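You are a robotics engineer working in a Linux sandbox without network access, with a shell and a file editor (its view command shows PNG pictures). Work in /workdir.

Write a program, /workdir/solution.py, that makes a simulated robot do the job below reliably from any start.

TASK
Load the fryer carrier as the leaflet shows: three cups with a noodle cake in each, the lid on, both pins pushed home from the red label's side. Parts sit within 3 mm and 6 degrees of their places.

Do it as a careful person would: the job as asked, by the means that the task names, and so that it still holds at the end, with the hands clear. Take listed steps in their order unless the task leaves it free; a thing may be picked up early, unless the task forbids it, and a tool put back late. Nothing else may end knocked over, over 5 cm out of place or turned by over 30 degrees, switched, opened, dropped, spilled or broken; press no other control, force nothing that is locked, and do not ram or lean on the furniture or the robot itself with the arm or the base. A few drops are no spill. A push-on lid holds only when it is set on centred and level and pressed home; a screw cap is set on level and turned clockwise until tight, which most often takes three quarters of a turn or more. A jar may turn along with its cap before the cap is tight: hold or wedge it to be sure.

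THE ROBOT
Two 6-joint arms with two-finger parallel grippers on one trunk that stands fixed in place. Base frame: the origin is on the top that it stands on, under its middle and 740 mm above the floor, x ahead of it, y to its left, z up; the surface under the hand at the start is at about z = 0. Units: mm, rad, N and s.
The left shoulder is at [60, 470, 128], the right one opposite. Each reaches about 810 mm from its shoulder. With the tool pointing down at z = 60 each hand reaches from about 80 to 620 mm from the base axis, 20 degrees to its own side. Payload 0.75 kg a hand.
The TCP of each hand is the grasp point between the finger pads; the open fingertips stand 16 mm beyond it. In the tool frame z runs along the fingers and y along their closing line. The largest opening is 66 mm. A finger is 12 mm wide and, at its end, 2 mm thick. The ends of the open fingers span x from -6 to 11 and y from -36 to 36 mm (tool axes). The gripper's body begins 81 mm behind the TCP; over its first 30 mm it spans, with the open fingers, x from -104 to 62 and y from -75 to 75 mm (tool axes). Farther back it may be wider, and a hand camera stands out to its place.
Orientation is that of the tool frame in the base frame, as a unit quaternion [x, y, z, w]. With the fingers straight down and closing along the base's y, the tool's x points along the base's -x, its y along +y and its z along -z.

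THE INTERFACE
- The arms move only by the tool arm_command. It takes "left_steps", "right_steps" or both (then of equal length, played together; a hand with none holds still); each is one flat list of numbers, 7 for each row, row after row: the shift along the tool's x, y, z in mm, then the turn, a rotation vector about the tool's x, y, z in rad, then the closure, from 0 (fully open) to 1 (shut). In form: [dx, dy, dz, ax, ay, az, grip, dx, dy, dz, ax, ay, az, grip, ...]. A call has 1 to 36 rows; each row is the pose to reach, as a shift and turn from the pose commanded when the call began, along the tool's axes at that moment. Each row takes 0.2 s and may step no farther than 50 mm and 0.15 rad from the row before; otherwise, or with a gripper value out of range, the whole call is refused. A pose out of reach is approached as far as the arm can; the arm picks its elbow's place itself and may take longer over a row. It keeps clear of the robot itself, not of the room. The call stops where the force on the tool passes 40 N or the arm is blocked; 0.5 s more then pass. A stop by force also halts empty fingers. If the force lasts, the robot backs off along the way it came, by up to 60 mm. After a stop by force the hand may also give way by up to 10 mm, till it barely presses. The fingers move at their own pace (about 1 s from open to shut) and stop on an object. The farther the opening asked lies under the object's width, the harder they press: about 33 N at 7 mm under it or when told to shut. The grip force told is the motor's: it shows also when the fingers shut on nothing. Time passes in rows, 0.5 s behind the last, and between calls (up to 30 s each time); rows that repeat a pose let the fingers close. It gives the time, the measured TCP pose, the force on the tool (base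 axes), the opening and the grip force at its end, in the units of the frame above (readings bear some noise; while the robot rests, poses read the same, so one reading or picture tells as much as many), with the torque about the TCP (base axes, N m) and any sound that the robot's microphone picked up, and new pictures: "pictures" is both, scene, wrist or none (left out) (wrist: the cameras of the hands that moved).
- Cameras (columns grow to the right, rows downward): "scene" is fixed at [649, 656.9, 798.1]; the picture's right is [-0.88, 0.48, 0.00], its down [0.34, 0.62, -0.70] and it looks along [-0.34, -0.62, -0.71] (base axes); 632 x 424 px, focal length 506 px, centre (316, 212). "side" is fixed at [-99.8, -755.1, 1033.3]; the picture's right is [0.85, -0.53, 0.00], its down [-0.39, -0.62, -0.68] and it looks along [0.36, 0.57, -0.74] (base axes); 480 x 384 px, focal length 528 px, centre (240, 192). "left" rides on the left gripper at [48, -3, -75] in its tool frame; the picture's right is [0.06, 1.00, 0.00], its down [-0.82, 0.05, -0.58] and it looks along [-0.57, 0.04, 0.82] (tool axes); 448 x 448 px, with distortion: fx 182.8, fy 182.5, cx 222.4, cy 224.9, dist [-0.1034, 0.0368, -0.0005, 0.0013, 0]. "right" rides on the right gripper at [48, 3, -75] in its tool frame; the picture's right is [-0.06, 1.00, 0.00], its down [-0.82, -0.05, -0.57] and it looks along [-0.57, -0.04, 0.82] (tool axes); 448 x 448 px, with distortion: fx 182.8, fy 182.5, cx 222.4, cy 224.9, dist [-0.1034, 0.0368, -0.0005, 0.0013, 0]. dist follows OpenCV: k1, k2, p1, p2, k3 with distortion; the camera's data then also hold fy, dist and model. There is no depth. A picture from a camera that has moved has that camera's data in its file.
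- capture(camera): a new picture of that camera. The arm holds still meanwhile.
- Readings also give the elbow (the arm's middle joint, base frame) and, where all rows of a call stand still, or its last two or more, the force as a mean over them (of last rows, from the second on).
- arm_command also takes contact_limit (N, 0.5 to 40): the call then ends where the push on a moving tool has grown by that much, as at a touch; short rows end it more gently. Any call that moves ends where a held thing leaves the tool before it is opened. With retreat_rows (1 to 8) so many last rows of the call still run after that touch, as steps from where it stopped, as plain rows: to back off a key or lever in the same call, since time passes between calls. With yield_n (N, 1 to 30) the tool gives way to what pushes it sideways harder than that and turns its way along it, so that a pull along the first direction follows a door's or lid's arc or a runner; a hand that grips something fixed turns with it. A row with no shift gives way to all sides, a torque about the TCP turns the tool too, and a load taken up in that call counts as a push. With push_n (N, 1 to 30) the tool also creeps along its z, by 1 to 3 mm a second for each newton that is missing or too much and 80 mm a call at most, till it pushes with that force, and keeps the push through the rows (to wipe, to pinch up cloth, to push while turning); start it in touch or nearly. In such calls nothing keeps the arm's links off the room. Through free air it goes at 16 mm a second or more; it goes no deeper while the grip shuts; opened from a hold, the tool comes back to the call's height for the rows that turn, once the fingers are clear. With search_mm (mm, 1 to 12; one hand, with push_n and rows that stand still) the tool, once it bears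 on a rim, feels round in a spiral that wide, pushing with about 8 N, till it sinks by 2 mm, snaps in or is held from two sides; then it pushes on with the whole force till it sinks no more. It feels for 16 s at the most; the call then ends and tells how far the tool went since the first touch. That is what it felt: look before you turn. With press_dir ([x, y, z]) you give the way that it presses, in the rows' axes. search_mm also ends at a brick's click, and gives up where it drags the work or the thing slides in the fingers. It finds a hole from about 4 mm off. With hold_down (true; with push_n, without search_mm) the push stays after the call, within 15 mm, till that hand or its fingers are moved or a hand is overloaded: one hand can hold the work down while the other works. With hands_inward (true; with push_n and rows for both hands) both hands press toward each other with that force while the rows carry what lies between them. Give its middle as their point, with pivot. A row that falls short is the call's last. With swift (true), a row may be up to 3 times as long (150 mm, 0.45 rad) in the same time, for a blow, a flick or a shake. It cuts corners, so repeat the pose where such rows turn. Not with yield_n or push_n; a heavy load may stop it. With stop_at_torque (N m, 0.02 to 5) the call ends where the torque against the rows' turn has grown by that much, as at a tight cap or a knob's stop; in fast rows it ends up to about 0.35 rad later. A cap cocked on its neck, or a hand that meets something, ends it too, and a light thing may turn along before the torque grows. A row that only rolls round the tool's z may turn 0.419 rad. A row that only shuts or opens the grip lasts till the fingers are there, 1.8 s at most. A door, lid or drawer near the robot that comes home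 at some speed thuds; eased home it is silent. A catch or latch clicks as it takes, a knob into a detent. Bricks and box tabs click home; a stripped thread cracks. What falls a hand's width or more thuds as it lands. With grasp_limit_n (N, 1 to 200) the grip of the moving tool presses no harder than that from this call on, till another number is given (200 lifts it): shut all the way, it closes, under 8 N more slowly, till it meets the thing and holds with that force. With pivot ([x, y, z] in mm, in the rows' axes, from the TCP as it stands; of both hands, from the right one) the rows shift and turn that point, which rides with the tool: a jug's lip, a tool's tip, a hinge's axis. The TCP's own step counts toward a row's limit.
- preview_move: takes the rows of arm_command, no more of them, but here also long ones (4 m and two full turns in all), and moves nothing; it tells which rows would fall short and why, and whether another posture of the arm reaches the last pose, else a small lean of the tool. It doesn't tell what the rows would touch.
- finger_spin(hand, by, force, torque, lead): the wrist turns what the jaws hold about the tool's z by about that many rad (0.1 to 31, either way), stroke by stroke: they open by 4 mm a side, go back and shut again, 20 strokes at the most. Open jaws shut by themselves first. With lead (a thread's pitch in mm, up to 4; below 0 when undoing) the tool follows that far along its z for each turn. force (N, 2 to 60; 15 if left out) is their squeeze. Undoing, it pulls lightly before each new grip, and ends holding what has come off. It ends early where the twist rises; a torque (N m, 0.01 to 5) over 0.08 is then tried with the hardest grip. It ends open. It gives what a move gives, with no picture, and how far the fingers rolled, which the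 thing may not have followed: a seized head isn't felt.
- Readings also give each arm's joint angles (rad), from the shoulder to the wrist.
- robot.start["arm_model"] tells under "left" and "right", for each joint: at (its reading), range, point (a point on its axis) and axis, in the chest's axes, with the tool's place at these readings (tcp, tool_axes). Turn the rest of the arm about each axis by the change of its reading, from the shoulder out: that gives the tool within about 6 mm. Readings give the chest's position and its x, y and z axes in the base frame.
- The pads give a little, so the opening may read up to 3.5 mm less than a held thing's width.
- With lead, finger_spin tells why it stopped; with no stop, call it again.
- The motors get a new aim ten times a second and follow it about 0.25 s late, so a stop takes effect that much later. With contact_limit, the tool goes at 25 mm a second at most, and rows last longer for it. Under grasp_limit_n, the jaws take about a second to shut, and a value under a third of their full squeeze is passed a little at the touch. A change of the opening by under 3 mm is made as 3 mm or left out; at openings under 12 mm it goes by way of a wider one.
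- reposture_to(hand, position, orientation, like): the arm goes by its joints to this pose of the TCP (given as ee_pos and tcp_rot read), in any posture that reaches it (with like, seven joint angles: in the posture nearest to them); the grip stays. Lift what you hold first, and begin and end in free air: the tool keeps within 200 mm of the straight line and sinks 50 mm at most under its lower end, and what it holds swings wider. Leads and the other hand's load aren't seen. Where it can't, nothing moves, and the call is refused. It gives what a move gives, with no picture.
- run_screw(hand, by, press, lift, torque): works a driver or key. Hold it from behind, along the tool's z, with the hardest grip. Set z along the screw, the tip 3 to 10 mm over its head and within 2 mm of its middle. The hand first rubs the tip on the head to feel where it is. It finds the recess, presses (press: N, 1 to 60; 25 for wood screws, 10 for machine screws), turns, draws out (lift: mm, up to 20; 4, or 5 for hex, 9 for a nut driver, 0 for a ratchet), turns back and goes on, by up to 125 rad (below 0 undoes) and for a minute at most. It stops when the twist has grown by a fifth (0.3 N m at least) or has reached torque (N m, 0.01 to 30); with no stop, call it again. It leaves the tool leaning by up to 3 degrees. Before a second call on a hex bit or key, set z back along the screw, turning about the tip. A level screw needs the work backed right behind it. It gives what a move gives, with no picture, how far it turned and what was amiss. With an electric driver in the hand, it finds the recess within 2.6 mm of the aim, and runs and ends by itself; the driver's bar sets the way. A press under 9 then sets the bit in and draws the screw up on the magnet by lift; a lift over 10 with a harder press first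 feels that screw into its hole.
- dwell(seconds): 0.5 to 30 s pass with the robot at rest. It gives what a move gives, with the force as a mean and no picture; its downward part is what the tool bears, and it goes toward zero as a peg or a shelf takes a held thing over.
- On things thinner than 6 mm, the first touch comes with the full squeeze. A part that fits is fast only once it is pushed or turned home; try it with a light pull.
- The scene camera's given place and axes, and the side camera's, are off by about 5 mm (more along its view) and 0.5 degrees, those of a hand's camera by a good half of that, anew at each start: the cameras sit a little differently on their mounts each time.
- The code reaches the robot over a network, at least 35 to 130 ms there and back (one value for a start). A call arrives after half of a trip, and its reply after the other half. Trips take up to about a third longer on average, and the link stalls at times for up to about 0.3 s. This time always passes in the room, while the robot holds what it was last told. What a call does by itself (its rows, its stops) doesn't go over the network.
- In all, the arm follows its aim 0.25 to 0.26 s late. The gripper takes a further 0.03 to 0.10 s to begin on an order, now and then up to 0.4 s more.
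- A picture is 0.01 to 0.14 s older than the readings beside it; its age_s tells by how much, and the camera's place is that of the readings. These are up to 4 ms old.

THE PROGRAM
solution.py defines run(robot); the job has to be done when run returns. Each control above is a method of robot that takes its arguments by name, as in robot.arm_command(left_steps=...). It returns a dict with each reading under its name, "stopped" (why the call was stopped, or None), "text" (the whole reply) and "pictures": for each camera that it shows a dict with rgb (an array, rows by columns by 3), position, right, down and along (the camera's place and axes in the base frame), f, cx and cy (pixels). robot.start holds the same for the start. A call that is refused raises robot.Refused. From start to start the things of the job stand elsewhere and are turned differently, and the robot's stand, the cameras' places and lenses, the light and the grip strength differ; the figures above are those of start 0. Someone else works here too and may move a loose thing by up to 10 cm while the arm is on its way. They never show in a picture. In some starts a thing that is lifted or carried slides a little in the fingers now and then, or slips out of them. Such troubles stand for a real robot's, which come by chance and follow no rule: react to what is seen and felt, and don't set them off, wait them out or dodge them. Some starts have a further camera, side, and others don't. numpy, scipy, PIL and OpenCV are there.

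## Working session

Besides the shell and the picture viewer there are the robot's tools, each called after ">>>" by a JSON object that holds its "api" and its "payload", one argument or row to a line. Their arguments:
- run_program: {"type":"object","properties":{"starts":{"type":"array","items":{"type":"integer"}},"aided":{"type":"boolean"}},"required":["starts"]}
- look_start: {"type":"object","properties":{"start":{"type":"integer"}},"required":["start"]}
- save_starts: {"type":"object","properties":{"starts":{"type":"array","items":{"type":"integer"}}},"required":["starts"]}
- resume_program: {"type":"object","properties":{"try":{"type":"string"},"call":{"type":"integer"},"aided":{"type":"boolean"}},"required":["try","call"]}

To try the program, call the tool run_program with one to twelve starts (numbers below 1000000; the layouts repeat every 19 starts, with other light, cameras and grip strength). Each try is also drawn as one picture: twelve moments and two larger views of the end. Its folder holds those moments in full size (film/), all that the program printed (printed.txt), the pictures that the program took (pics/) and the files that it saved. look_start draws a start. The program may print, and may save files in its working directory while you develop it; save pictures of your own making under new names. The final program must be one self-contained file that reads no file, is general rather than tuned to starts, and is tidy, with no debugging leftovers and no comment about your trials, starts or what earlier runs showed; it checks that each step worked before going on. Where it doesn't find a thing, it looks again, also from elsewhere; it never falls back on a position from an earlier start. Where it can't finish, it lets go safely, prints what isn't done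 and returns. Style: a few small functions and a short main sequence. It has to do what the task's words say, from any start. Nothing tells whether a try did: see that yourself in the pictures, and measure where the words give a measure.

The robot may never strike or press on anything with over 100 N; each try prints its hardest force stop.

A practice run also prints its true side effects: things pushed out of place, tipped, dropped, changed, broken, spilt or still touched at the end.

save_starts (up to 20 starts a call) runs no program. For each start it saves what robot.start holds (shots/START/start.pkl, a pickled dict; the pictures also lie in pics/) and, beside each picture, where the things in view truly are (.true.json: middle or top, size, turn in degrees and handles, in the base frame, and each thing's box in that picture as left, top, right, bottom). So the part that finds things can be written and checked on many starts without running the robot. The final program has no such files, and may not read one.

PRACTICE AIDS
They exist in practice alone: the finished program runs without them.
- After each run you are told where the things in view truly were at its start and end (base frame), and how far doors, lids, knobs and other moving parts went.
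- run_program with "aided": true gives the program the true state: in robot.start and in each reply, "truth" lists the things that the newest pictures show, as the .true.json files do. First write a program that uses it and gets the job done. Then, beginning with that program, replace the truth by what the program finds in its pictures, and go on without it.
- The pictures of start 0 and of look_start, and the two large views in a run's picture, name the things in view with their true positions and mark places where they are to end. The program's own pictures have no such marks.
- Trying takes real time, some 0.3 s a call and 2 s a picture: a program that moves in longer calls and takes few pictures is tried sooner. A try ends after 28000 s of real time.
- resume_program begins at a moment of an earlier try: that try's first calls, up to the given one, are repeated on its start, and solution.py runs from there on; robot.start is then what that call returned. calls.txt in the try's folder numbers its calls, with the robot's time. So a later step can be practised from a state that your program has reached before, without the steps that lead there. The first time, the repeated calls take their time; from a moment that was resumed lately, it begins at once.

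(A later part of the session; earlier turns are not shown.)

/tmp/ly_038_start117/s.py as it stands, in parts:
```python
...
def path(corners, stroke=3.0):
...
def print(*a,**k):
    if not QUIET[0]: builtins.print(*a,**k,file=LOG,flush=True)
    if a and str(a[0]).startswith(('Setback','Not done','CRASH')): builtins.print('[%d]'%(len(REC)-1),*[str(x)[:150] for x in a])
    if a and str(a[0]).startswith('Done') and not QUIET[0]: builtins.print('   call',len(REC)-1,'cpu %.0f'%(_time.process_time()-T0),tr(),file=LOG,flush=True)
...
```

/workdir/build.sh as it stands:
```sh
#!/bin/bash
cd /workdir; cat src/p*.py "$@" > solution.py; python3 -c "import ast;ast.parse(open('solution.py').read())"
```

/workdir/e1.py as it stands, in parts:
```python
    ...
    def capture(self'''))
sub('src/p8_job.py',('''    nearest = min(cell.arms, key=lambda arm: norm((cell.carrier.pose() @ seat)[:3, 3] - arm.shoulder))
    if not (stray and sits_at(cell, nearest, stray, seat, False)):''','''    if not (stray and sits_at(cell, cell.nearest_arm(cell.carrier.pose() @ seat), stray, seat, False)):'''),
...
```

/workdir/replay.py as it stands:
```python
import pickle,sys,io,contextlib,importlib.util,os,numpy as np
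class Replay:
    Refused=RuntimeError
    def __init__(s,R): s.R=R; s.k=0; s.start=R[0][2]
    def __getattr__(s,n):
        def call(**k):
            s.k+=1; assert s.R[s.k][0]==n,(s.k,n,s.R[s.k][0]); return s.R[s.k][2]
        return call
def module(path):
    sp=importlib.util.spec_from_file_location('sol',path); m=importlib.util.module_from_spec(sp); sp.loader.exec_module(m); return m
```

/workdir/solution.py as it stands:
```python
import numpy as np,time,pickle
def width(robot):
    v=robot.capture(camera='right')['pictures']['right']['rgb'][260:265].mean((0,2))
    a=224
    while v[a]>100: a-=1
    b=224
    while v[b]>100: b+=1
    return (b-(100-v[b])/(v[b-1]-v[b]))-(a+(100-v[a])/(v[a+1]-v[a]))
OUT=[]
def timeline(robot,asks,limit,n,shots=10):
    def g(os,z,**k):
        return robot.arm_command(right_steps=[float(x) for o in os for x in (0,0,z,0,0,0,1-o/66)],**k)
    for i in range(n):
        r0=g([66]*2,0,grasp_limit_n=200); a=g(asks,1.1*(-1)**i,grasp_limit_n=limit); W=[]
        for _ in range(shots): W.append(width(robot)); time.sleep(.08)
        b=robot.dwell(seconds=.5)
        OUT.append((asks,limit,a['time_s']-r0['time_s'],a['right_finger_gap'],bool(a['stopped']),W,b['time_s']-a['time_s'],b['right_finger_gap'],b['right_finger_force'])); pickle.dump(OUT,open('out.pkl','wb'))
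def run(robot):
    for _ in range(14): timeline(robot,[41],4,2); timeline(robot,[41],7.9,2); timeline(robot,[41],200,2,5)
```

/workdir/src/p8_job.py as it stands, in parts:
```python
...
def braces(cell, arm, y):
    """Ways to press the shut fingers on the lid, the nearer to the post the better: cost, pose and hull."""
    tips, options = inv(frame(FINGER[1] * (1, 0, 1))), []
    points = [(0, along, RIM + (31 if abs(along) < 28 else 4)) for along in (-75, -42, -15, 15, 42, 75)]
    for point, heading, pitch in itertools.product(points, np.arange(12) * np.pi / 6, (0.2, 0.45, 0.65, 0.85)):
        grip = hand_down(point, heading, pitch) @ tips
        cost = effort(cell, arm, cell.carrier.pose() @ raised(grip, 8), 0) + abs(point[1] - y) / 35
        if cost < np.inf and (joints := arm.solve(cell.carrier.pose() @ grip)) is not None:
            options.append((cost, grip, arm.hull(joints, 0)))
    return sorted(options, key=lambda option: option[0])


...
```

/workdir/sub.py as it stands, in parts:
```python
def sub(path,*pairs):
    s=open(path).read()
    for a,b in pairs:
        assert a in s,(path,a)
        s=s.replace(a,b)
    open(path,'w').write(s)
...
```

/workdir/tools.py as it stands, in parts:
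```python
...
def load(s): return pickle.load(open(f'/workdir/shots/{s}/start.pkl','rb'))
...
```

```bash
cd /workdir && cat src/p5_cell.py src/p6_search.py; cat dev.py; cat lg.sh; cat sub.py
```

```text
# ---------------------------------------------------------------- the robot and its table

CRUISE, DRAWN_IN = 165, (-0.45, 2.0, 1.59)


def fit_noise(kind, pose):
    """What a fit may be off by although the outline lies on the edges. A cake's size tells little of its distance."""
    noise = spread(0.3, 0.1) + moved_spread(pose, spread((0.1, 0.1, 0.4), (0.2, 0.2, 0.05)))
    if kind is CAKE:
        sight = np.r_[carry(pose, (0, 0, CAKE_HEIGHT / 2)), 0, 0, 0]
        noise += 0.04 * np.outer(sight, sight) + moved_spread(pose, spread(1.0, (3, 3, 0)))
    if kind in (DISH, LEAFLET):
        noise += moved_spread(pose, spread(4, 1.5))
    return noise


def room_between(spheres, others):
    """The room between two arms' hulls, less a margin."""
    return (cdist(spheres[:, :3], others[:, :3]) - spheres[:, 3:] - others[:, 3]).min() - 15


class Cell:
    """The robot, its latest reply, and the things around it."""

    def __init__(self, robot):
        self.robot, self.reply, self.belief = robot, robot.start, Belief()
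        self.arms = [Arm(self, side) for side in ("left", "right")]
        self.fixed_cameras = [name for name in ("scene", "side") if name in robot.start["pictures"]]
        self.gains = {name: white_balance(picture) for name, picture in robot.start["pictures"].items()}
        self.fixtures = drum(44, 0, 85) + drum(25, 0, 800)
        for arm in self.arms:
            self.fixtures += drum(105, 0, 22, *arm.shoulder[:2]) + drum(70, 0, 90, *arm.shoulder[:2])
        kinds = [CARRIER, LEAFLET, LID, DISH, *[CAKE] * 3, *[CUP] * 3, *[PIN] * 2]
        self.things = [Thing(self.belief, kind) for kind in kinds]
        self.carrier, self.carrier_drawn, self.moved_last = self.things[0], False, self.arms[0]

    def known(self, kind=None):
        return [thing for thing in self.things if thing.found and kind in (None, thing.kind)
                and (thing.holder is not self.carrier or self.carrier.found)]

    def loose(self, kind):
        return [thing for thing in self.known(kind) if not thing.holder]

    def missing(self, kind):
        return [thing for thing in self.things if thing.kind is kind and not thing.found]

    def other(self, arm):
        return self.arms[arm is self.arms[0]]

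    def nearest_arm(self, pose):
        return min(self.arms, key=lambda arm: norm(pose[:3, 3] - arm.shoulder))

    def capture(self, camera):
        arm = camera if isinstance(camera, Arm) else None
        name = arm.side if arm else camera
        hands = [other.pose() for other in self.arms if other is not arm]
        return View(self.robot.capture(camera=name)["pictures"][name], arm, self.gains[name], hands)

    def outline_of(self, thing, view):
        """The thing's outline as a function of its pose in the view, less what other things hide."""
        camera = view.camera()
        others = [(inv(other.pose()) @ camera, other.kind.blocks) for other in self.known()
                  if other is not thing and other.kind is not DISH]
        others += [(inv(hand) @ camera, HAND) for hand in view.hands]

        def outline_at(pose):
            outline = thing.kind.outline(inv(pose)[:3, 3])
            for to_other, blocks in others:
                outline = outline[~hidden(carry(to_other @ pose, outline[:, :3]), to_other[:3, 3], blocks, 1.0)]
            return outline
        return outline_at

    def observe(self, view, thing, shift=4, degrees=2):
        """Fit a loose thing that may have moved by so much, and learn from the fit if it is good."""
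        def seen(state):
            return inv(view.camera(state)) @ thing.pose(state)

        slots, guess = np.r_[view.arm.slot, thing.slot], seen(self.belief.state)
        noise = fit_noise(thing.kind, guess)
        still = self.belief.expected_spread(seen, slots, noise)
        moved = still + moved_spread(inv(view.camera()) @ thing.spot(), spread((shift, shift, 0), (0, 0, degrees)))
        fit = view.fit(self.outline_of(thing, view), thing.kind.layer, guess, moved)
        if fit:
            told = fit.information @ step_of(fit.pose @ inv(guess)) + fit.evidence
            if told @ (inv(inv(moved) + fit.information) - inv(inv(still) + fit.information)) @ told > 10:
                thing.loosen(2 * shift, 2 * degrees)
            self.belief.learn(seen, slots, noise, fit)
        return fit

    def measure(self, view, thing, pose, cov):
        """Fit a thing near a pose in the base frame; returns the fitted pose and the fit."""
        camera = view.camera()
        guess = inv(camera) @ pose
        moved, noise = moved_spread(guess, cov), fit_noise(thing.kind, guess)
        fit = view.fit(self.outline_of(thing, view), thing.kind.layer, guess, moved + noise)
        step = moved @ inv(moved + noise) @ step_of(fit.pose @ inv(guess))
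        return camera @ twist(step) @ guess, fit

    def clearance(self, spheres, ignore=(), axes=3):
        """The least room between some spheres and what stands on the table or sits in the carrier."""
        points, radii = spheres[:, :3], spheres[:, 3]
        rooms = [60, (distance_to(points, self.fixtures, axes) - radii).min()]
        for thing in self.known():
            local = carry(inv(thing.pose()), points)
            near = (norm(local, axis=1) - radii).min() < thing.kind.radius + 60
            if near and thing not in ignore and thing.holder not in self.arms:
                rooms.append((distance_to(local, thing.kind.blocks, axes) - radii).min())
        return min(rooms)

    def room_for(self, kind, pose, ignore=()):
        """The room around a thing's footprint."""
        points = carry(pose, kind.points)
        return self.clearance(np.c_[points, np.zeros(len(points))], ignore, 2)

    def room_on(self, arm, course):
        """The least room that the arm and its load have along a course of joint readings."""
        other, rooms = self.other(arm), []
        for joints in course:
            spheres = arm.hull(joints, arm.gap)
            if arm.load:
                load = carry(arm.tool(joints) @ arm.load.seat, arm.load.kind.points)
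                spheres = np.vstack([spheres, np.c_[load, np.zeros(len(load))]])
            rooms += [self.clearance(spheres), room_between(spheres, other.hull(other.joints, other.gap))]
        return min(rooms)

    def travel(self, arm, pose):
        """Go over the things to a pose high above the table, drawing in as far as the way needs."""
        arm.rise(CRUISE - 10, 25)
        start, goal = arm.joints, arm.solve(pose)
        if goal is None:
            raise Setback("a place is out of reach")
        sweep = abs(goal - start)
        count = int(max(sweep[:3].max() / 0.06, (sweep[5] + sweep[0]) / 0.11, sweep.max() / 0.11)) + 2
        shares = (1 - np.cos(np.arange(1, count + 1) / count * np.pi)) / 2
        enough = min(20, self.room_on(arm, [start, goal]) - 3)
        options = []
        for draw_in in (min(0.3, 0.3 * sweep[0]), 0.5, 0.8, 1):
            course = [start + share * (goal - start) for share in shares]
            for joints, share in zip(course, shares):
                joints[[1, 2, 4]] += draw_in * np.sin(np.pi * share) * (DRAWN_IN - joints[[1, 2, 4]])
            options.append((self.room_on(arm, course[::2]), course))
            if options[-1][0] > enough:
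                break
        arm.follow(max(options, key=lambda option: option[0])[1])

    def park(self, arm):
        pose = hand_down((arm.shoulder[0] + 250, arm.shoulder[1], 230), 0)
        if norm(gap_between(pose, arm.pose())[:3]) > 40:
            self.travel(arm, pose)

    def go_above(self, arm, pose):
        """Bring the arm over a pose, with the other arm out of the way unless it holds the carrier."""
        if not self.other(arm).bracing:
            self.park(self.other(arm))
        self.travel(arm, raised(pose, max(CRUISE - pose[2, 3], 0)))


def find_fingers(cell, arm, view):
    """Learn where the camera sits on the hand from the fingers' outline."""
    def seen(state):
        return inv(arm.mount(state))

    view.masked[:] = False
    outline, noise = finger_outline(arm.gap), spread(0.3, 0.02)
    cov = cell.belief.expected_spread(seen, arm.slot, noise)
    fit = view.fit(lambda pose: outline, "plain", seen(None), cov)
    if fit.score > 0.65:
        cell.belief.learn(seen, arm.slot, noise, fit)
    return fit.score > 0.65


# ---------------------------------------------------------------- finding things

# Bearing from the left shoulder, radius and pitch; the right arm mirrors them.
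LOOKOUTS = [(bearing, 220, 0.05) for bearing in (-0.05, -0.7, -1.35, -2.0)] \
    + [(bearing, 400, 0.25) for bearing in (-1.25, -0.85, -0.45, -0.05)]
# Back from a thing, aside of it, height, heading and pitch.
VANTAGES = ((30, 0, 200, 0, 0), (10, 30, 150, 1.2, 0), (10, -30, 150, -1.2, 0), (110, 0, 145, 0, 0.3),
            (50, 0, 145, 0.4, -0.1))
ALL_ROUND = [(75 * np.cos(heading), -75 * np.sin(heading), 145, heading, 0) for heading in np.linspace(-2.1, 2.1, 5)]
PARTS = (CARRIER, LID, CAKE, CUP, PIN)


def look_around(cell):
    """Pictures of the whole table, from places that differ a little each time."""
    views = []
    for arm in cell.arms:
        for bearing, radius, pitch in LOOKOUTS + RANDOM.uniform(-1, 1, (len(LOOKOUTS), 3)) * (0.06, 10, 0.03):
            facing = flat(*arm.shoulder[:2], 0, bearing * np.sign(arm.shoulder[1]))
            cell.go_above(arm, facing @ hand_down((radius, 0, 310), RANDOM.uniform(-0.2, 0.2), pitch))
            views.append(cell.capture(arm))
        cell.park(arm)
    return views + [cell.capture(name) for name in cell.fixed_cameras]


def edge_support(view, kind, tilt, marks, yaws, step):
    """How well the kind's outline lies on edges, for each yaw and each place of its mark on a grid."""
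    back, outline = inv(view.camera()), kind.outline(2000 * kind.resting(tilt)[2, :3])
    outline = outline[np.linspace(0, len(outline) - 1, 48).astype(int)]
    marks = np.float32(carry(back, marks))
    chosen = view.shows(marks)
    if kind.colour:
        coloured = ~chosen | (view.colour(kind.colour)[view.cells(marks)] > 0.6)
        patches = cv2.connectedComponents(np.uint8(np.pad(coloured, 1, constant_values=True)))[1]
        chosen &= coloured & (np.bincount(patches.ravel())[patches[1:-1, 1:-1]] * step ** 2 < 8000)
    support = np.zeros((len(yaws), *chosen.shape), np.float32)
    edges = view.edge_map(kind.layer, 2.5 if step < 6 else 4)
    batches = np.array_split(np.argwhere(chosen), 1 + chosen.sum() // 3000)
    for (k, yaw), batch in itertools.product(enumerate(yaws), batches):
        turn = (back @ flat(0, 0, 0, yaw) @ kind.resting(tilt))[:3, :3].T
        points = marks[*batch.T, None] + np.float32((outline[:, :3] - kind.mark) @ turn)
        along = view.project(points + np.float32(outline[:, 3:] @ turn)) - view.project(points)
        direction = np.round(np.arctan2(along[..., 0], -along[..., 1]) / np.pi * 12).astype(int) % 12
        support[k, *batch.T] = edges[*view.cells(points), direction].mean(1)
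    return np.maximum(support, 0) ** 2


def likely_spots(views, kind, tilt):
    """Rough spots on the table, first those that the views together speak for most."""
    step, mark = np.clip(kind.radius / 14, 4, 16), carry(kind.resting(tilt), kind.mark)
    marks = np.mgrid[-200:760:step, -620:620:step, :1][..., 0].T + (0, 0, mark[2])
    yaws = np.arange(12) * np.pi / 12 if tilt else kind.yaws(0, 1.2 * step / kind.radius)
    supports = (edge_support(view, kind, tilt, marks, yaws, step) for view in views)
    total = sum(maximum_filter(support, (1, 3, 3)) + 0.3 * support for support in supports)
    while total.max() > 0.01:
        k, *cell = np.unravel_index(total.argmax(), total.shape)
        yield flat(*marks[*cell, :2], 0, yaws[k]) @ flat(*-mark[:2])
        total[:, norm(marks - marks[*cell], axis=2) < 10 + kind.radius / 3] = 0


def shown_length(view, thing):
    """How many pixels of a thing's outline a view shows; much less where it cuts the outline off."""
    local = inv(view.camera()) @ thing.pose()
    points, _, _, lengths, _ = view.strokes(local, thing.kind.outline(inv(local)[:3, 3]))
    shown = view.shows(points)
    return lengths @ shown * shown.mean() ** 2


def clearest(cell, views, thing):
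    lengths = {view: shown_length(view, thing) for view in views if view.arm}
    least = max(40, 0.3 * max(lengths.values(), default=0))
    clear = sorted((view for view in lengths if lengths[view] > least), key=lengths.get, reverse=True)
    return [view for arm in cell.arms for view in [view for view in clear if view.arm is arm][:3 + 2 * thing.dropped]]


def is_bare(cell, thing, spot):
    """Whether the thing could be at the spot without being inside another."""
    together = [other for other in cell.things if {other.kind, thing.kind} == {CAKE, DISH}]
    return cell.room_for(thing.kind, spot, [thing, *together]) > -10


def confirm(cell, views, thing, spot):
    """Take the thing to be near the spot if the hands' clearest views agree; True if they leave no doubt.

    One that fell may lie on its side.
    """
    before, options = copy.deepcopy(vars(cell.belief)), []
    in_dish = any((abs((inv(dish.pose()) @ spot)[:2, 3]) < (122, 92)).all() for dish in cell.known(DISH))
    spot = flat(*spot[:2, 3], DISH_FLOOR * in_dish, yaw_of(spot))
    thing.put(spot, 0, 0)
    views = clearest(cell, views, thing)
    for tilt, yaw in [(0, 0)] + [(LYING, k * np.pi / 6) for k in range(6)] * thing.dropped:
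        thing.put(spot @ flat(0, 0, 0, yaw), 8 + thing.kind.radius / 20, 12 if tilt else 5, tilt)
        fits = [cell.observe(view, thing, 2, 1) for view in views]
        if sum(map(bool, fits)) > 0.4 * len(fits) and is_bare(cell, thing, thing.spot()):
            on_edges, length = sum(fit.score * fit.length for fit in fits), sum(fit.length for fit in fits)
            options.append((0.55 * length - on_edges, tilt, on_edges > GOOD * length + 40, dict(vars(cell.belief))))
        vars(cell.belief).update(copy.deepcopy(before))
    if not options:
        thing.lose()
        return False
    _, thing.tilt, sure, learnt = cheapest(options)
    vars(cell.belief).update(learnt)
    return sure


def looks_open(view, cup, end):
    """1 where an end of the cup shows the shiny inside, -1 where it shows the even mesh, 0 where it isn't seen."""
    face = inv(view.camera()) @ cup.pose() @ frame((0, 0, CUP_HEIGHT / 2), (0, end, 0)) @ flat(0, 0, CUP_HEIGHT / 2)
    eye, grid = inv(face)[:3, 3], np.mgrid[-24:25, -24:25, :1][..., 0].T
    points, inside = carry(face, grid), norm(grid, axis=2) < 21
    if not (0.25 < eye[2] / norm(eye) < 0.98 and view.shows(points[inside]).all()):
        return 0
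    light = cv2.GaussianBlur(view.lab()[..., 0][view.cells(points)], (0, 0), 2.5)[inside]
    return np.clip(2 * np.log(light.std() / light.mean() / 0.07 + 1e-9), -1, 1)


def examine(cell, thing):
    """Make sure of a thing from close by, and of which end of a fallen cup is the open one."""
    arm = cell.nearest_arm(thing.pose())
    views = [cell.capture(arm) for _ in visit(cell, arm, thing, ALL_ROUND if thing.dropped else VANTAGES)]
    if not confirm(cell, views, thing, thing.spot()):
        thing.lose()
    elif thing.dropped and thing.kind is CUP:
        if sum(looks_open(view, thing, 0) - looks_open(view, thing, np.pi) for view in views) < 0:
            thing.put(thing.spot() @ flat(0, 0, 0, np.pi), 2, 3, np.pi - thing.tilt)


def identify(cell, views, kinds):
    """Find the missing things of these kinds in the views."""
    for kind, tilt in itertools.product(kinds, (0, LYING)):
        spots, spare_tries = likely_spots(views, kind, tilt), 4
        for thing in [thing for thing in cell.missing(kind) if thing.dropped or not tilt]:
            while spare_tries and not thing.found and (spot := next(spots, None)) is not None:
                if is_bare(cell, thing, spot):
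                    if not confirm(cell, views, thing, spot) and thing.found:
                        examine(cell, thing)
                    spare_tries -= not thing.found


def search(cell, views, kinds):
    """Look, and look again from elsewhere, for the missing things of these kinds; returns the last views."""
    identify(cell, views, kinds if views else ())
    for again in (False, True):
        missing = [thing for kind in kinds for thing in cell.missing(kind)]
        for thing in missing:
            thing.lose(dropped=again)
        if missing:
            identify(cell, views := look_around(cell), kinds)
    if not cell.carrier.found:
        raise Setback("the carrier is not found")
    return views


def visit(cell, arm, thing, vantages=VANTAGES):
    """Take the hand to places that show a thing from several sides, and yield at each."""
    for back, aside, height, heading, pitch in vantages:
        centre = thing.pose()[:3, 3]
        radius = min(norm((centre - arm.shoulder)[:2]), 570) - back
        facing = flat(*arm.shoulder[:2], 0, arm.bearing(centre))
        for dodge in ((0, 0), (0, 50), (0, -50), (-40, 80), (-40, -80), (0, 120), (0, -120)):
            pose = facing @ flat(*dodge) @ hand_down((radius, aside, height), heading, pitch)
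            joints = arm.solve(pose)
            if joints is not None and cell.clearance(arm.hull(joints, OPEN)) > 25:
                cell.park(cell.other(arm))
                cell.travel(arm, pose)
                yield
                break


def calibrate(cell, arm):
    """Learn the arm's errors by looking at the carrier from several sides."""
    seen = [bool(cell.observe(cell.capture(arm), cell.carrier, 1, 0.5)) for _ in visit(cell, arm, cell.carrier)]
    if sum(seen) < 3 or not any(seen[-2:]):
        cell.carrier.lose()
        raise Setback("the carrier is not seen well")


# ---- development aids
import pickle, time as _time, builtins, sys, os, inspect
REC=[]; OVER=[0]; QUIET=[False]; MOVES=[]; CAMS={}; TRUTH=[None]; CELL=[None]
LOG=open('log.txt','w'); T0=_time.process_time()
def print(*a,**k):
    if not QUIET[0]: builtins.print(*a,**k,file=LOG,flush=True)
    if a and str(a[0]).startswith(('Setback','Not done','CRASH')): builtins.print('[%d]'%(len(REC)-1),*[str(x)[:150] for x in a])
    if a and str(a[0]).startswith('Done') and not QUIET[0]: builtins.print('   call',len(REC)-1,'cpu %.0f'%(_time.process_time()-T0),tr(),file=LOG,flush=True)
def tr(): return ' '.join('%s(%d,%d,%d|%d,%d)'%(t['name'][-4:].strip(),*t['centre'],t['yaw'],t['tilt']) for t in TRUTH[0] or [] if t['centre'][2]>24 and 'leaf' not in t['name'])
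class Tap:
    def __init__(s,robot):
        s.robot=robot; s.start=robot.start; s.Refused=robot.Refused; s.n=0; s.pre=[]
        if robot.start.get('time_s',1)>0.01 and os.path.exists('/workdir/resume.txt'):
            run,n=open('/workdir/resume.txt').read().split()
            s.pre=pickle.load(open(f'/workdir/runs/{run}/rec.pkl','rb'))[:int(n)+1]; s.start=s.pre[0][2]
        if os.path.exists('/workdir/restart.txt'): s.start=pickle.load(open('/workdir/shots/%s/start.pkl'%open('/workdir/restart.txt').read().strip(),'rb'))
        REC.append(('start',{},s.start)); TRUTH[0]=s.start.get('truth')
    def __getattr__(s,name):
        f=getattr(s.robot,name)
        def call(**k):
            s.n+=1; QUIET[0]=s.n<len(s.pre)
            if QUIET[0]: assert s.pre[s.n][0]==name,('desync',s.n)
            r=s.pre[s.n][2] if QUIET[0] else f(**k); REC.append((name,k,r))
            if r.get('truth') and r.get('pictures'): TRUTH[0]=r['truth']
            x=[l[:200] for l in r['text'].split('\n') if not l.startswith(('left_','right_','chest','time','truth','left joints','right joints','pictures','stops so far','taken'))]
            if x or r['stopped']: print('   [%d]'%s.n,x or r['stopped'])
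            return r
        return call
np.set_printoptions(precision=1,suppress=True,linewidth=200)
def show(e): return '%s %s'%(np.round(e[:3],1),np.round(np.degrees(e[3:]),1))
_follow=Arm.follow
def follow_logged(self,course):
    q0,p0=self.joints,self.play.copy()
    try: _follow(self,course)
    finally: MOVES.append((len(REC)-1,self.side,q0,p0,np.array(course),self.joints,self.softness(self.joints)))
Arm.follow=follow_logged
_settle=Arm.settle
def settle_logged(self,pose,*a,**k):
    n=len(REC); r=_settle(self,pose,*a,**k); print('  settle',r,len(REC)-n,show(gap_between(self.pose(),pose))); return r
Arm.settle=settle_logged
_fing=Arm.set_fingers
def fing_logged(self,o,*a):
    _fing(self,o,*a)
    if o==0 or abs(self.gap-o)>2: print('  fingers [%d]'%(len(REC)-1),self.side,o,self.gap,self.cell.reply[self.side+'_finger_force'])
Arm.set_fingers=fing_logged
_lower=lower
def lower(arm,pose,*a):
    n=len(REC); r=_lower(arm,pose,*a); print('  lower [%d]'%(len(REC)-1),r,len(REC)-n,show(gap_between(arm.pose(),pose)),arm.cell.reply[arm.side+'_force']); return r
_feel=feel_in
def feel_in(arm,pose):
    n=len(REC); r=_feel(arm,pose); print('  feel [%d]'%(len(REC)-1),r,len(REC)-n,show(gap_between(arm.pose(),pose)),arm.cell.reply[arm.side+'_force']); return r
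_feed=feed_pin
def feed_pin(cell,arm,y,roll,lift):
    r=_feed(cell,arm,y,roll,lift); print('  feed [%d]'%(len(REC)-1),lift,'%.1f'%r); return r
_across=look_across
def look_across(cell,arm):
    p=arm.load.pose(); _across(cell,arm); q=arm.load.pose(); T=[t for t in TRUTH[0] or [] if 'pin' in t['name'] and norm(t['centre']-p[:3,3])<30]
    print('  across [%d]'%(len(REC)-1),'z,slope %.1f %.1f -> %.1f %.1f'%(carry(p,(17,0,0))[2],np.degrees(p[2,0]),carry(q,(17,0,0))[2],np.degrees(q[2,0])),[(t['centre'][2],t['tilt']) for t in T])
_chk=check_load
def check_load(cell,arm,view,*a):
    g=arm.grasped; _chk(cell,arm,view,*a); e=step_of(inv(PINCH)@arm.load.seat@inv(g)@PINCH)
    print('  load [%d]'%(len(REC)-1),arm.load.kind.name,'ref' if a else 'TURNED' if g is not arm.grasped else '',show(e))
_ys=yellow_share
def yellow_share(view,cake,*a):
    r=_ys(view,cake,*a); print('  yellow',len(a),'%.2f'%r); return r
def entry_truth(arm,tag):
    if not (arm.load and arm.load.kind in (CAKE,CUP) and TRUTH[0]): return
    cell=arm.cell; cell.robot.capture(camera=arm.side); p=carry(arm.load.pose(),(0,0,18 if arm.load.kind is CAKE else 23)); C=cell.carrier.pose()
    near=lambda w:min([t for t in TRUTH[0] if w in t['name']],key=lambda t:norm((t['centre']-p)[:2]),default=None)
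    y=min(WELLS,key=lambda y:norm((carry(C,(0,y,0))-p)[:2])); me=near('noodle' if arm.load.kind is CAKE else 'cup')
    if not me or not near('fryer') or not near('cup'): return
    well=carry(truth_pose(near('fryer'))[1],(0,y,0)); tgt=np.array(near('cup')['centre']) if arm.load.kind is CAKE else well
    ty=arm.pose()[:2,1]; ty/=norm(ty); M=np.array([[-ty[1],ty[0]],ty])
    print('  ENTRY',tag,arm.load.kind.name,arm.side,'%.2f'%np.arccos(-arm.pose()[2,2]),*['%.1f'%v for v in (*M@(p-carry(C,(0,y,0)))[:2],*M@(me['centre']-tgt)[:2],*M@(tgt-well)[:2],me['centre'][2]-p[2],me['tilt'])])
def settle_entry(self,pose,*a,**k):
    r=settle_logged(self,pose,*a,**k)
    if a[1:]==(10,): entry_truth(self,'a')
    return r
Arm.settle=settle_entry
_pe=pin_effort
def pin_effort(cell,posts,shift):
    r=_pe(cell,posts,shift); print('  pin_effort',shift,'%.1f'%r); return r
_pick=pick
def pick(cell,plan):
    g=plan.thing.pose()@plan.grip
    print('PICK [%d]'%(len(REC)-1),plan.thing.kind.name,plan.way.arm.side,'cost %.1f'%plan.cost,g[:3,3],'pitch %.2f'%np.arccos(-g[2,2]),plan.way.arm.solve(g)); return _pick(cell,plan)
_capture=Cell.capture
def capture_logged(self,c):
    v=_capture(self,c); v.call=len(REC)-1; return v
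Cell.capture=capture_logged
_fit=View.fit
def fit_logged(self,outline_at,layer,guess,cov):
    f=_fit(self,outline_at,layer,guess,cov)
    fr=sys._getframe(1); th=fr.f_locals.get('thing'); name=th.kind.name if th else '-'
    cam=self.camera(); OVER[0]+=1; call=getattr(self,'call',0); CAMS[call]=cam
    print('  fit %d [%d] %s %s %.2f len %d moved %s at %s'%(OVER[0],call,fr.f_code.co_name[:4],name,f.score,f.length,show(gap_between(cam@f.pose,cam@guess)),np.round((cam@f.pose)[:3,3],1)))
    if QUIET[0]: return f
    im=cv2.resize(self.picture['rgb'],None,fx=2,fy=2,interpolation=cv2.INTER_CUBIC)
    o=outline_at(f.pose); X=carry(f.pose,o[:,:3])
    for u in self.project(X[self.shows(X)]): cv2.circle(im,tuple(int(v) for v in np.round(u*2+.5)),1,(255,0,255),-1)
    cv2.putText(im,'%d %s %.2f'%(OVER[0],name,f.score),(5,25),0,.8,(255,255,0),2)
    os.makedirs('ov',exist_ok=True); cv2.imwrite('ov/%03d.jpg'%OVER[0],im[:700,:,::-1] if self.arm else im[:,:,::-1],[1,80])
    return f
View.fit=fit_logged
def truth_pose(t):
    n=t['name']; c=np.array(t['centre']); a=np.radians(t['yaw'])
    if 'fryer' in n: return CARRIER,flat(c[0],c[1],0,a+np.pi/2)@flat(-74.5,0)
    if 'cup' in n: return CUP,flat(c[0],c[1],c[2]-23)
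    if 'noodle' in n: return CAKE,flat(c[0],c[1],c[2]-18)
    if 'lid' in n: return LID,flat(c[0],c[1],c[2]-15.5,a+np.pi/2)
    if 'pin' in n: return PIN,flat(c[0],c[1],c[2],a+np.pi/2)@flat(-17,0)
    if 'dish' in n: return DISH,flat(c[0],c[1],0,a+np.pi/2)
    if 'leaflet' in n: return LEAFLET,flat(c[0],c[1],0,a+np.pi/2)
    return None,None
if os.path.exists('/workdir/stub_identify'):
    def identify(cell,views,kinds=None):
        T=[t for v in views for t in REC[v.call][2].get('truth',[])]
        for t in T[::-1]:
            k,p=truth_pose(t)
            free=[x for x in cell.things if x.kind is k and not x.found]
            if k in kinds and free and p[2,3]<12 and all(norm((o.pose()-p)[:2,3])>20 for o in cell.known(k)): free[0].put(p,4,3)
_confirm=confirm
def confirm(cell,views,thing,pose):
    q=QUIET[0]; QUIET[0]=q or thing.dropped
    r=_confirm(cell,views,thing,pose); QUIET[0]=q; T=[truth_pose(t) for v in views for t in REC[v.call][2].get('truth',[])] if len(REC)>1 else []
    e=min([(norm((thing.pose()-p)[:2,3]),np.degrees(yaw_of(thing.pose()@inv(p)))) for k,p in T if k is thing.kind],default=(-1,0))
    print('CONFIRM [%d]'%(len(REC)-1),thing.kind.name,thing.found,'sure' if r else '',pose[:2,3],thing.pose()[:2,3],'%.0f'%np.degrees(yaw_of(thing.pose())),'err %.1f %.0f'%e if thing.found else '','tilt %.1f'%thing.tilt); return r
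_lo=looks_open
def looks_open(*a):
    r=_lo(*a); r and print('  open',a[2]>0,'%.1f'%r); return r
_run=run
if os.path.exists('/workdir/restart.txt'):
    _ready=get_ready
    def get_ready(cell): cell.reply=cell.robot.dwell(seconds=.5); _ready(cell)
_cell=Cell.__init__
def cell_init(self,r): _cell(self,r); CELL[0]=self
Cell.__init__=cell_init
def run(robot):
    try: _run(Tap(robot))
    except Exception:
        import traceback; print('CRASH',traceback.format_exc().strip().split('\n')[-1]); print(traceback.format_exc())
    finally:
        import resource; print('rss',resource.getrusage(0).ru_maxrss//1024)
        pickle.dump(REC,open('rec.pkl','wb')); pickle.dump((MOVES,CAMS,CELL[0].belief.state),open('moves.pkl','wb'))
if os.path.exists('/workdir/survey_only'):
    def _run(robot):
        cell=Cell(robot)
        for arm in cell.arms: find_fingers(cell, arm, View(robot.start["pictures"][arm.side], arm))
        get_ready(cell)
#!/bin/bash
# lg.sh RUN FROM TO : log lines between two call numbers
awk -v a=$2 -v b=$3 '{ if (match($0,/\[[0-9]+\]/)) c=substr($0,RSTART+1,RLENGTH-2)+0; if (c>=a && c<=b) print }' runs/$1/log.txt | cut -c1-${4:-200}
def sub(path,*pairs):
    s=open(path).read()
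    for a,b in pairs:
        assert a in s,(path,a)
        s=s.replace(a,b)
    open(path,'w').write(s)
def between(path,a,b,new):
    s=open(path).read(); i=s.index(a); j=s.index(b,i) if b else len(s)
    open(path,'w').write(s[:i]+new+s[j:])
```

```bash
cd /workdir && ls runs | tail -20 && ./lg.sh 038_114 440 500 170 | grep -v "^  fit" | head -90
```

```text
037_start102
037_start109
037_start110
037_start111
037_start112
037_start113
037_start97
038_start114
038_start115
038_start116
038_start117
038_start118
038_start119
038_start120
038_start122
039_start118
040_start118
041_start118
042_start86
043_start118awk: fatal: cannot open file `runs/038_114/log.txt' for reading: No such file or directory
```

```bash
cd /workdir && grep -h "feed \[" runs/03[4-8]_*/log.txt | awk '{print $3, $4}' | tr '\n' ';' ; echo; cat res.py; cat mock.py | head -80
```

```text
0 19.1;0 22.7;0 22.0;0 18.4;0 25.3;0 19.5;0 22.1;0 19.5;0 24.5;0 23.9;0 20.8;0 19.0;0 19.0;0 7.7;2 -0.3;-2 4.0;4 -0.5;-4 9.1;0 20.7;0 19.2;0 21.0;0 23.8;0 24.9;0 0.8;2 19.5;0 22.2;0 -0.2;2 -0.2;-2 20.9;0 -0.1;2 19.2;0 22.6;0 10.7;2 19.5;0 20.3;0 21.4;0 20.0;0 0.0;2 19.4;0 18.0;
import sys,glob,pickle,os,re,numpy as np
# final state from the truth in an aided run's record
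for d in sorted(glob.glob('/workdir/runs/'+sys.argv[1])):
    L=open(d+'/log.txt').read(); R=pickle.load(open(d+'/rec.pkl','rb'))
    T=[r[2]['truth'] for r in R if r[2].get('truth') and r[2].get('pictures')]
    o=[]
    if T:
        T=T[-1]; c=[t for t in T if 'fryer' in t['name']]
        if c:
            c=c[0]; a=np.radians(c['yaw']+90); M=np.array([[np.cos(a),np.sin(a)],[-np.sin(a),np.cos(a)]])
            for t in T:
                p=M@(np.array(t['centre'][:2])-c['centre'][:2])+(74.5,0)
                if t is not c and 'leaf' not in t['name'] and t['centre'][2]>24: o.append('%s(%.0f,%.0f,%.0f|%.0f)'%(t['name'][-4:].strip(),*p,t['centre'][2],t['tilt']))
    print(os.path.basename(d),len(R),'cpu',re.findall(r'cpu (\d+)',L)[-1:], 'DONE' if 'Done: pin 2' in L else 'FAIL',' '.join(o))
# smoke test: ideal arms, vision stubbed; optional random setbacks.  mock.py FAULTRATE STARTS...
import sys,time,os,copy; os.environ['OMP_NUM_THREADS']=os.environ['OPENBLAS_NUM_THREADS']='1'
from replay import *; from tools import *; from numpy.linalg import inv,norm
os.makedirs('/tmp/m%d'%os.getpid(),exist_ok=True); os.chdir('/tmp/m%d'%os.getpid()); m=module('/workdir/solution.py')
rate=float(sys.argv[1]); rng=np.random.default_rng(int(time.time()))
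class Robot:
    Refused=RuntimeError
    def __init__(s,n): s.start=load(n); s.r=dict(s.start); s.n=0
    def capture(s,camera): s.n+=1; return {'pictures':{camera:s.start['pictures'][camera]},'text':'','stopped':None}
    def dwell(s,seconds): return s.r
    def arm_command(s,**k):
        s.n+=1; cell=m.CELL[0]; r=dict(s.r); r['text']=''; r['stopped']=None; r['pictures']={}
        for arm in cell.arms:
            rows=k.get(arm.side+'_steps')
            if rows is None: continue
            rows=np.reshape(rows,(-1,7)); assert len(rows)<=36
            d=np.diff(np.vstack([np.zeros(7),rows]),axis=0); assert norm(d[:,:3],axis=1).max()<=50 and norm(d[:,3:6],axis=1).max()<=.15
            q=arm.joints.copy(); p0=arm.chain(q)[0]
            for row in rows:
                for _ in range(4):
                    p,J,_=arm.chain(q); q=q+np.linalg.solve(J,m.gap_between(p0@m.twist(row[:6]),p))
            full=np.zeros(7); full[m.JOINTS]=q; r[arm.side+'_joint angles']=list(full)
            gap=66*(1-rows[-1,6]); tip=m.carry(arm.tool(q),(0,0,10))
            if gap<5:
                if r[arm.side+'_finger_gap']<64 and r.get(arm.side+'shut'): gap=r[arm.side+'_finger_gap']
                elif k.get('grasp_limit_n')!=10:
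                    t=min([t for t in cell.known() if t.kind in m.GRASPS],key=lambda t:norm(m.carry(t.pose(),(0,0,m.GRASPS[t.kind].height))-tip))
                    gap=39.9 if t.kind is m.PIN and t.holder is cell.carrier and r[arm.side+'_finger_gap']>50 else m.GRASPS[t.kind].least+6
            r[arm.side+'shut']=rows[-1,6]>.95; r[arm.side+'_finger_gap']=gap
        if rng.random()<rate/4: r['stopped']='stopped (mock)'
        s.r=r; return r
def fit(self,outline_at,layer,guess,cov):
    outline_at(guess); f=m.Fit(guess); f.length=200; f.score=np.float64(.7 if rng.random()>rate else .2); return f
m.View.fit=fit
m.Arm.softness=lambda s,j:np.array([np.zeros(6),np.full(6,1e-6)])
m.yellow_share=lambda v,c,*a:0 if a and a[1]>20 and rng.random()>5*rate else 1
col=m.View.colour; m.View.colour=lambda s,n:np.ones(s.size[::-1])
for n in map(int,sys.argv[2:]):
    T=[m.truth_pose(t) for t in truth(n)]; where={}
    if os.environ.get('MOVE'):
        class Rb: start=load(n)
        c=m.Cell(Rb)
        for k,p in T:
            f=[x for x in c.things if x.kind is k and not x.found]
            if f: f[0].put(m.flat(*p[:2,3],0,m.yaw_of(p)),1,1)
        i=[k for k,_ in T].index(m.CARRIER)
        for _ in range(200):
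            a,d=rng.uniform(0,6.28),rng.uniform(50,95); p=m.flat(d*np.cos(a),d*np.sin(a))@T[i][1]
            if c.room_for(m.CARRIER,p,[c.carrier])>8: T[i]=(m.CARRIER,p); print('carrier',p[:2,3],'%.0f'%np.degrees(m.yaw_of(p)),'room %.0f'%c.room_for(m.CARRIER,p,[c.carrier])); break
    def identify(cell,views,kinds):
        for th in cell.things:
            if th.kind in kinds and not th.found:
                free=[p for k,p in T if k is th.kind and all(norm((o.pose()-p)[:2,3])>20 for o in cell.known(k))]
                if free: th.put(m.flat(*free[0][:2,3],0,m.yaw_of(free[0])),2,1)
    m.identify=identify; m.REC.clear(); r=Robot(n); t0=time.time(); m.LOG.seek(0); m.LOG.truncate()
    m.run(r); L=open('log.txt').read()
    print(n,'calls',r.n,'%.0fs'%(time.time()-t0),'DONE' if 'Done: pin 2' in L else 'FAIL',L[L.index('Traceback'):][-900:] if 'Traceback' in L else '',flush=True)
```

```bash
cd /workdir && ./lg.sh 038_start114 440 540 150 | grep -v "^  fit.*pin\|load \[" | head -90
```

```text
PICK [441] pin right cost 9.8 [162.    0.   20.6] pitch 0.05 [ 1.4  0.6  1.5 -0.1  1.1  1.4]
  settle True 1 [-0.2 -0.2  0.7] [-0.1  0.2  0.2]
  lower [451] True 2 [1.  0.2 0. ] [ 0.3 -0.2 -0.3] [0.8, 3.0, 4.1]
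  settle True 0 [1.  0.2 0. ] [ 0.3 -0.2 -0.3]
  fingers [452] right 0 17.4 33.3
  fit 352 [458] obse carrier 0.75 len 632 moved [-0.7 -1.   0.8] [-0.1 -0.1 -0.1] at [288.6  50.1   0.8]
  fingers [459] left 0 0.0 11.3
  settle True 1 [-0.4  0.4 -1.2] [ 0.1  0.1 -0.1]
  lower [463] True 2 [-0.1 -0.8  0.3] [-0.   0.2 -0.2] [1.2, -2.3, 4.6]
  fit 355 [466] obse carrier 0.71 len 377 moved [-0.2  0.3  0.5] [ 0.1 -0.1  0.2] at [289.   51.2   0.5]
  fit 358 [469] obse carrier 0.73 len 360 moved [0.9 0.2 0.4] [-0.  -0.   0.1] at [289.8  51.3   0.4]
  across [470] z,slope 68.0 -0.0 -> 68.0 -0.0 [(67.0, 0)]
  settle True 4 [0.7 0.1 0.5] [ 0.1  0.  -0.1]
  fit 361 [477] obse carrier 0.71 len 441 moved [0.3 0.  0.2] [-0.   0.  -0.1] at [289.8  51.2   0.2]
  fit 364 [480] obse carrier 0.69 len 468 moved [-0.2 -0.5 -0.4] [-0.1  0.1 -0. ] at [289.4  50.7  -0.4]
  fit 367 [483] obse carrier 0.70 len 428 moved [ 1.7 -1.2 -0.6] [-0.2  0.   0.6] at [291.3  49.9  -0.6]
  fit 370 [486] obse carrier 0.71 len 422 moved [ 2.3 -0.1 -0.1] [-0.1 -0.   0.5] at [293.5  50.1  -0.1]
  fit 373 [489] obse carrier 0.70 len 438 moved [ 4.2 -1.4  0.2] [-0.1 -0.   1.9] at [297.7  48.8   0.2]
  fit 376 [492] obse carrier 0.72 len 447 moved [ 1.8 -0.8 -0.5] [-0.1 -0.1  1. ] at [299.5  48.   -0.5]
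  feed [492] 0 7.7
  settle False 5 [-1.   0.1  0.7] [-0.  -0.   0.4]
  fit 379 [498] obse carrier 0.68 len 412 moved [-6.7 -2.5 -0.1] [-0.   0.  -3.3] at [292.6  45.7  -0.1]
  across [499] z,slope 67.7 -0.5 -> 67.7 -0.5 [(67.0, 1)]
  settle True 2 [-0.4  0.1  0.1] [-0.  -0.1 -0.1]
  fit 382 [504] obse carrier 0.70 len 450 moved [-0.3  0.2 -0.3] [ 0.  -0.  -0.1] at [292.4  45.9  -0.3]
  fit 385 [507] obse carrier 0.69 len 441 moved [ 0.3 -0.2 -0.1] [-0.   0.   0.1] at [292.7  45.6  -0.1]
  feed [507] 2 -0.3
  settle True 3 [0.2 0.7 1.4] [ 0.4 -0.  -0.4]
  fit 388 [511] obse carrier 0.72 len 391 moved [ 0.7 -0.3  0.4] [-0.1  0.   0.1] at [293.2  45.5   0.4]
  across [512] z,slope 70.8 0.1 -> 70.8 0.1 [(70.0, 1)]
  settle True 4 [ 0.6 -0.7 -0. ] [-0.1  0.1 -0.3]
  fit 391 [519] obse carrier 0.71 len 407 moved [0.9 0.1 0.5] [-0.1  0.  -0. ] at [293.6  45.8   0.5]
  fit 394 [522] obse carrier 0.72 len 472 moved [-0.1 -0.3  0.1] [-0.1  0.   0.1] at [292.8  45.4   0.1]
  fit 397 [525] obse carrier 0.72 len 418 moved [ 3.2 -0.3  0. ] [-0.1  0.   1.6] at [296.   45.4   0. ]
  fit 400 [528] obse carrier 0.72 len 422 moved [ 3.8 -0.2  0.5] [-0.1  0.   1.3] at [299.9  45.2   0.5]
  feed [528] -2 4.0
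  settle False 5 [-0.2  0.6  0.6] [0.3 0.1 0.1]
  fit 403 [534] obse carrier 0.70 len 400 moved [-2.4 -0.9  0.2] [-0. -0. -1.] at [297.5  44.4   0.2]
  across [535] z,slope 64.9 -0.5 -> 64.9 -0.5 [(65.0, 4)]
  settle True 1 [ 0.   0.3 -0.6] [-0.2  0.1 -0.1]
  fit 406 [539] obse carrier 0.70 len 476 moved [-1.  -0.2 -0.2] [-0.  -0.   0.1] at [296.6  44.1  -0.2]
```

```bash
cd /workdir && cat > br.py <<'EOF'
import sys,glob,pickle,os,re,numpy as np
for d in sorted(glob.glob('/workdir/runs/'+sys.argv[1])):
    if not os.path.exists(d+'/rec.pkl'): continue
    L=open(d+'/log.txt').read(); R=pickle.load(open(d+'/rec.pkl','rb'))
    feeds=[(int(a),b,c) for a,b,c in re.findall(r'feed \[(\d+)\] (\S+) (\S+)',L)]
    H=[i for i,r in enumerate(R) if r[1].get('hold_down')]
    def car(i,step=1):
        while 0<=i<len(R):
            c=[t for t in R[i][2].get('truth') or [] if 'fryer' in t['name']]
            if c and R[i][2].get('pictures'): return c[0]
            i+=step
    for k,i in enumerate(H):
        c=car(i); side='left' if 'left_steps' in R[i][1] else 'right'
        if not c: continue
        a=np.radians(c['yaw']+90); M=np.array([[np.cos(a),np.sin(a)],[-np.sin(a),np.cos(a)]])
        p=M@(np.array(R[i][2][side+'_ee_pos'][:2])-c['centre'][:2])+(74.5,0)
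        f=[x for x in feeds if i<x[0]<(H[k+1] if k+1<len(H) else 1e9)]
        if not f: continue
        o='right' if side=='left' else 'left'
        q=M@(np.array(R[f[0][0]][2][o+'_ee_pos'][:2])-c['centre'][:2])+(74.5,0)
        e=car(f[0][0])
        print(os.path.basename(d),side,'brace y %.0f post %.0f dist %.0f'%(p[1],q[1],abs(p[1]-np.sign(q[1])*112)),'turn %.0f'%(e['yaw']-c['yaw']),'shift %.0f'%np.linalg.norm(np.subtract(e['centre'],c['centre'])),[x[1:] for x in f])
EOF
python3 br.py '03[0-8]_*'
```

```text
Traceback (most recent call last):
  File "/workdir/br.py", line 20, in <module>
    q=M@(np.array(R[f[0][0]][2][o+'_ee_pos'][:2])-c['centre'][:2])+(74.5,0)
                  ~~~~~~~~~~~~~^^^^^^^^^^^^^
KeyError: 'right_ee_pos'
```

```bash
cd /workdir && sed -i 's/R\[f\[0\]\[0\]\]\[2\]\[o/R[f[0][0]-1][2][o/' br.py && python3 br.py '03[0-8]_*'
```

```text
037_start101 left brace y -83 post -107 dist 29 turn 0 shift 0 [('0', '19.1')]
037_start101 right brace y -81 post 113 dist 193 turn -1 shift 4 [('0', '22.7')]
037_start102 left brace y 15 post -111 dist 127 turn 0 shift 0 [('0', '22.0')]
037_start102 right brace y -11 post 115 dist 123 turn 0 shift 1 [('0', '18.4')]
037_start109 left brace y 13 post -114 dist 125 turn 0 shift 0 [('0', '25.3')]
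037_start109 right brace y -11 post 118 dist 123 turn 0 shift 0 [('0', '19.5')]
037_start110 left brace y 15 post -111 dist 127 turn 0 shift 1 [('0', '22.1')]
037_start110 right brace y -10 post 112 dist 122 turn -1 shift 1 [('0', '19.5')]
037_start111 left brace y 10 post -109 dist 122 turn 0 shift 0 [('0', '24.5')]
037_start111 right brace y -9 post 116 dist 121 turn 0 shift 0 [('0', '23.9')]
037_start112 left brace y 9 post -110 dist 121 turn 0 shift 0 [('0', '20.8')]
037_start112 right brace y -16 post 111 dist 128 turn 0 shift 0 [('0', '19.0')]
037_start97 right brace y 13 post -108 dist 125 turn 0 shift 0 [('0', '19.0')]
038_start114 left brace y 74 post -114 dist 186 turn 4 shift 9 [('0', '7.7'), ('2', '-0.3'), ('-2', '4.0'), ('4', '-0.5'), ('-4', '9.1')]
038_start114 left brace y 12 post -106 dist 124 turn 0 shift 0 [('0', '20.7')]
038_start114 right brace y -10 post 113 dist 122 turn 0 shift 1 [('0', '19.2')]
038_start115 left brace y 12 post -102 dist 124 turn 0 shift 1 [('0', '21.0')]
038_start115 right brace y -5 post 111 dist 117 turn 0 shift 0 [('0', '23.8')]
038_start116 right brace y 10 post -108 dist 122 turn 0 shift 0 [('0', '24.9')]
038_start116 left brace y -19 post 110 dist 131 turn 0 shift 0 [('0', '0.8'), ('2', '19.5')]
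038_start117 left brace y 11 post -113 dist 123 turn 0 shift 0 [('0', '22.2')]
038_start117 right brace y 17 post 110 dist 95 turn 0 shift 1 [('0', '-0.2'), ('2', '-0.2'), ('-2', '20.9')]
038_start118 left brace y 81 post -113 dist 193 turn 0 shift 2 [('0', '-0.1'), ('2', '19.2')]
038_start118 right brace y -15 post 114 dist 127 turn 0 shift 2 [('0', '22.6')]
038_start119 left brace y 13 post -113 dist 125 turn 2 shift 6 [('0', '10.7'), ('2', '19.5')]
038_start119 right brace y -16 post 111 dist 128 turn 0 shift 0 [('0', '20.3')]
038_start120 left brace y -84 post -107 dist 28 turn 0 shift 0 [('0', '21.4')]
038_start120 right brace y -79 post 113 dist 191 turn -1 shift 3 [('0', '20.0')]
038_start122 left brace y 16 post -120 dist 128 turn 0 shift 0 [('0', '0.0'), ('2', '19.4')]
038_start122 right brace y -17 post 111 dist 129 turn 0 shift 0 [('0', '18.0')]
```

```bash
cd /workdir && python3 - <<'EOF'
from sub import *
sub('src/p8_job.py',("+ abs(point[1] - y) / 35","+ ((point[1] - y) / 68) ** 2"))
EOF
./build.sh dev.py && (timeout 560 python3 mock.py 0 0 2 4 > o1.txt 2>&1 & timeout 560 python3 mock.py 0 6 16 5 > o2.txt 2>&1; wait; cat o1.txt o2.txt)
```

```text
0 calls 373 38s DONE 
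2 calls 437 115s DONE 
4 calls 372 40s DONE 
6 calls 366 48s DONE 
16 calls 409 82s DONE 
5 calls 373 35s DONE 
```

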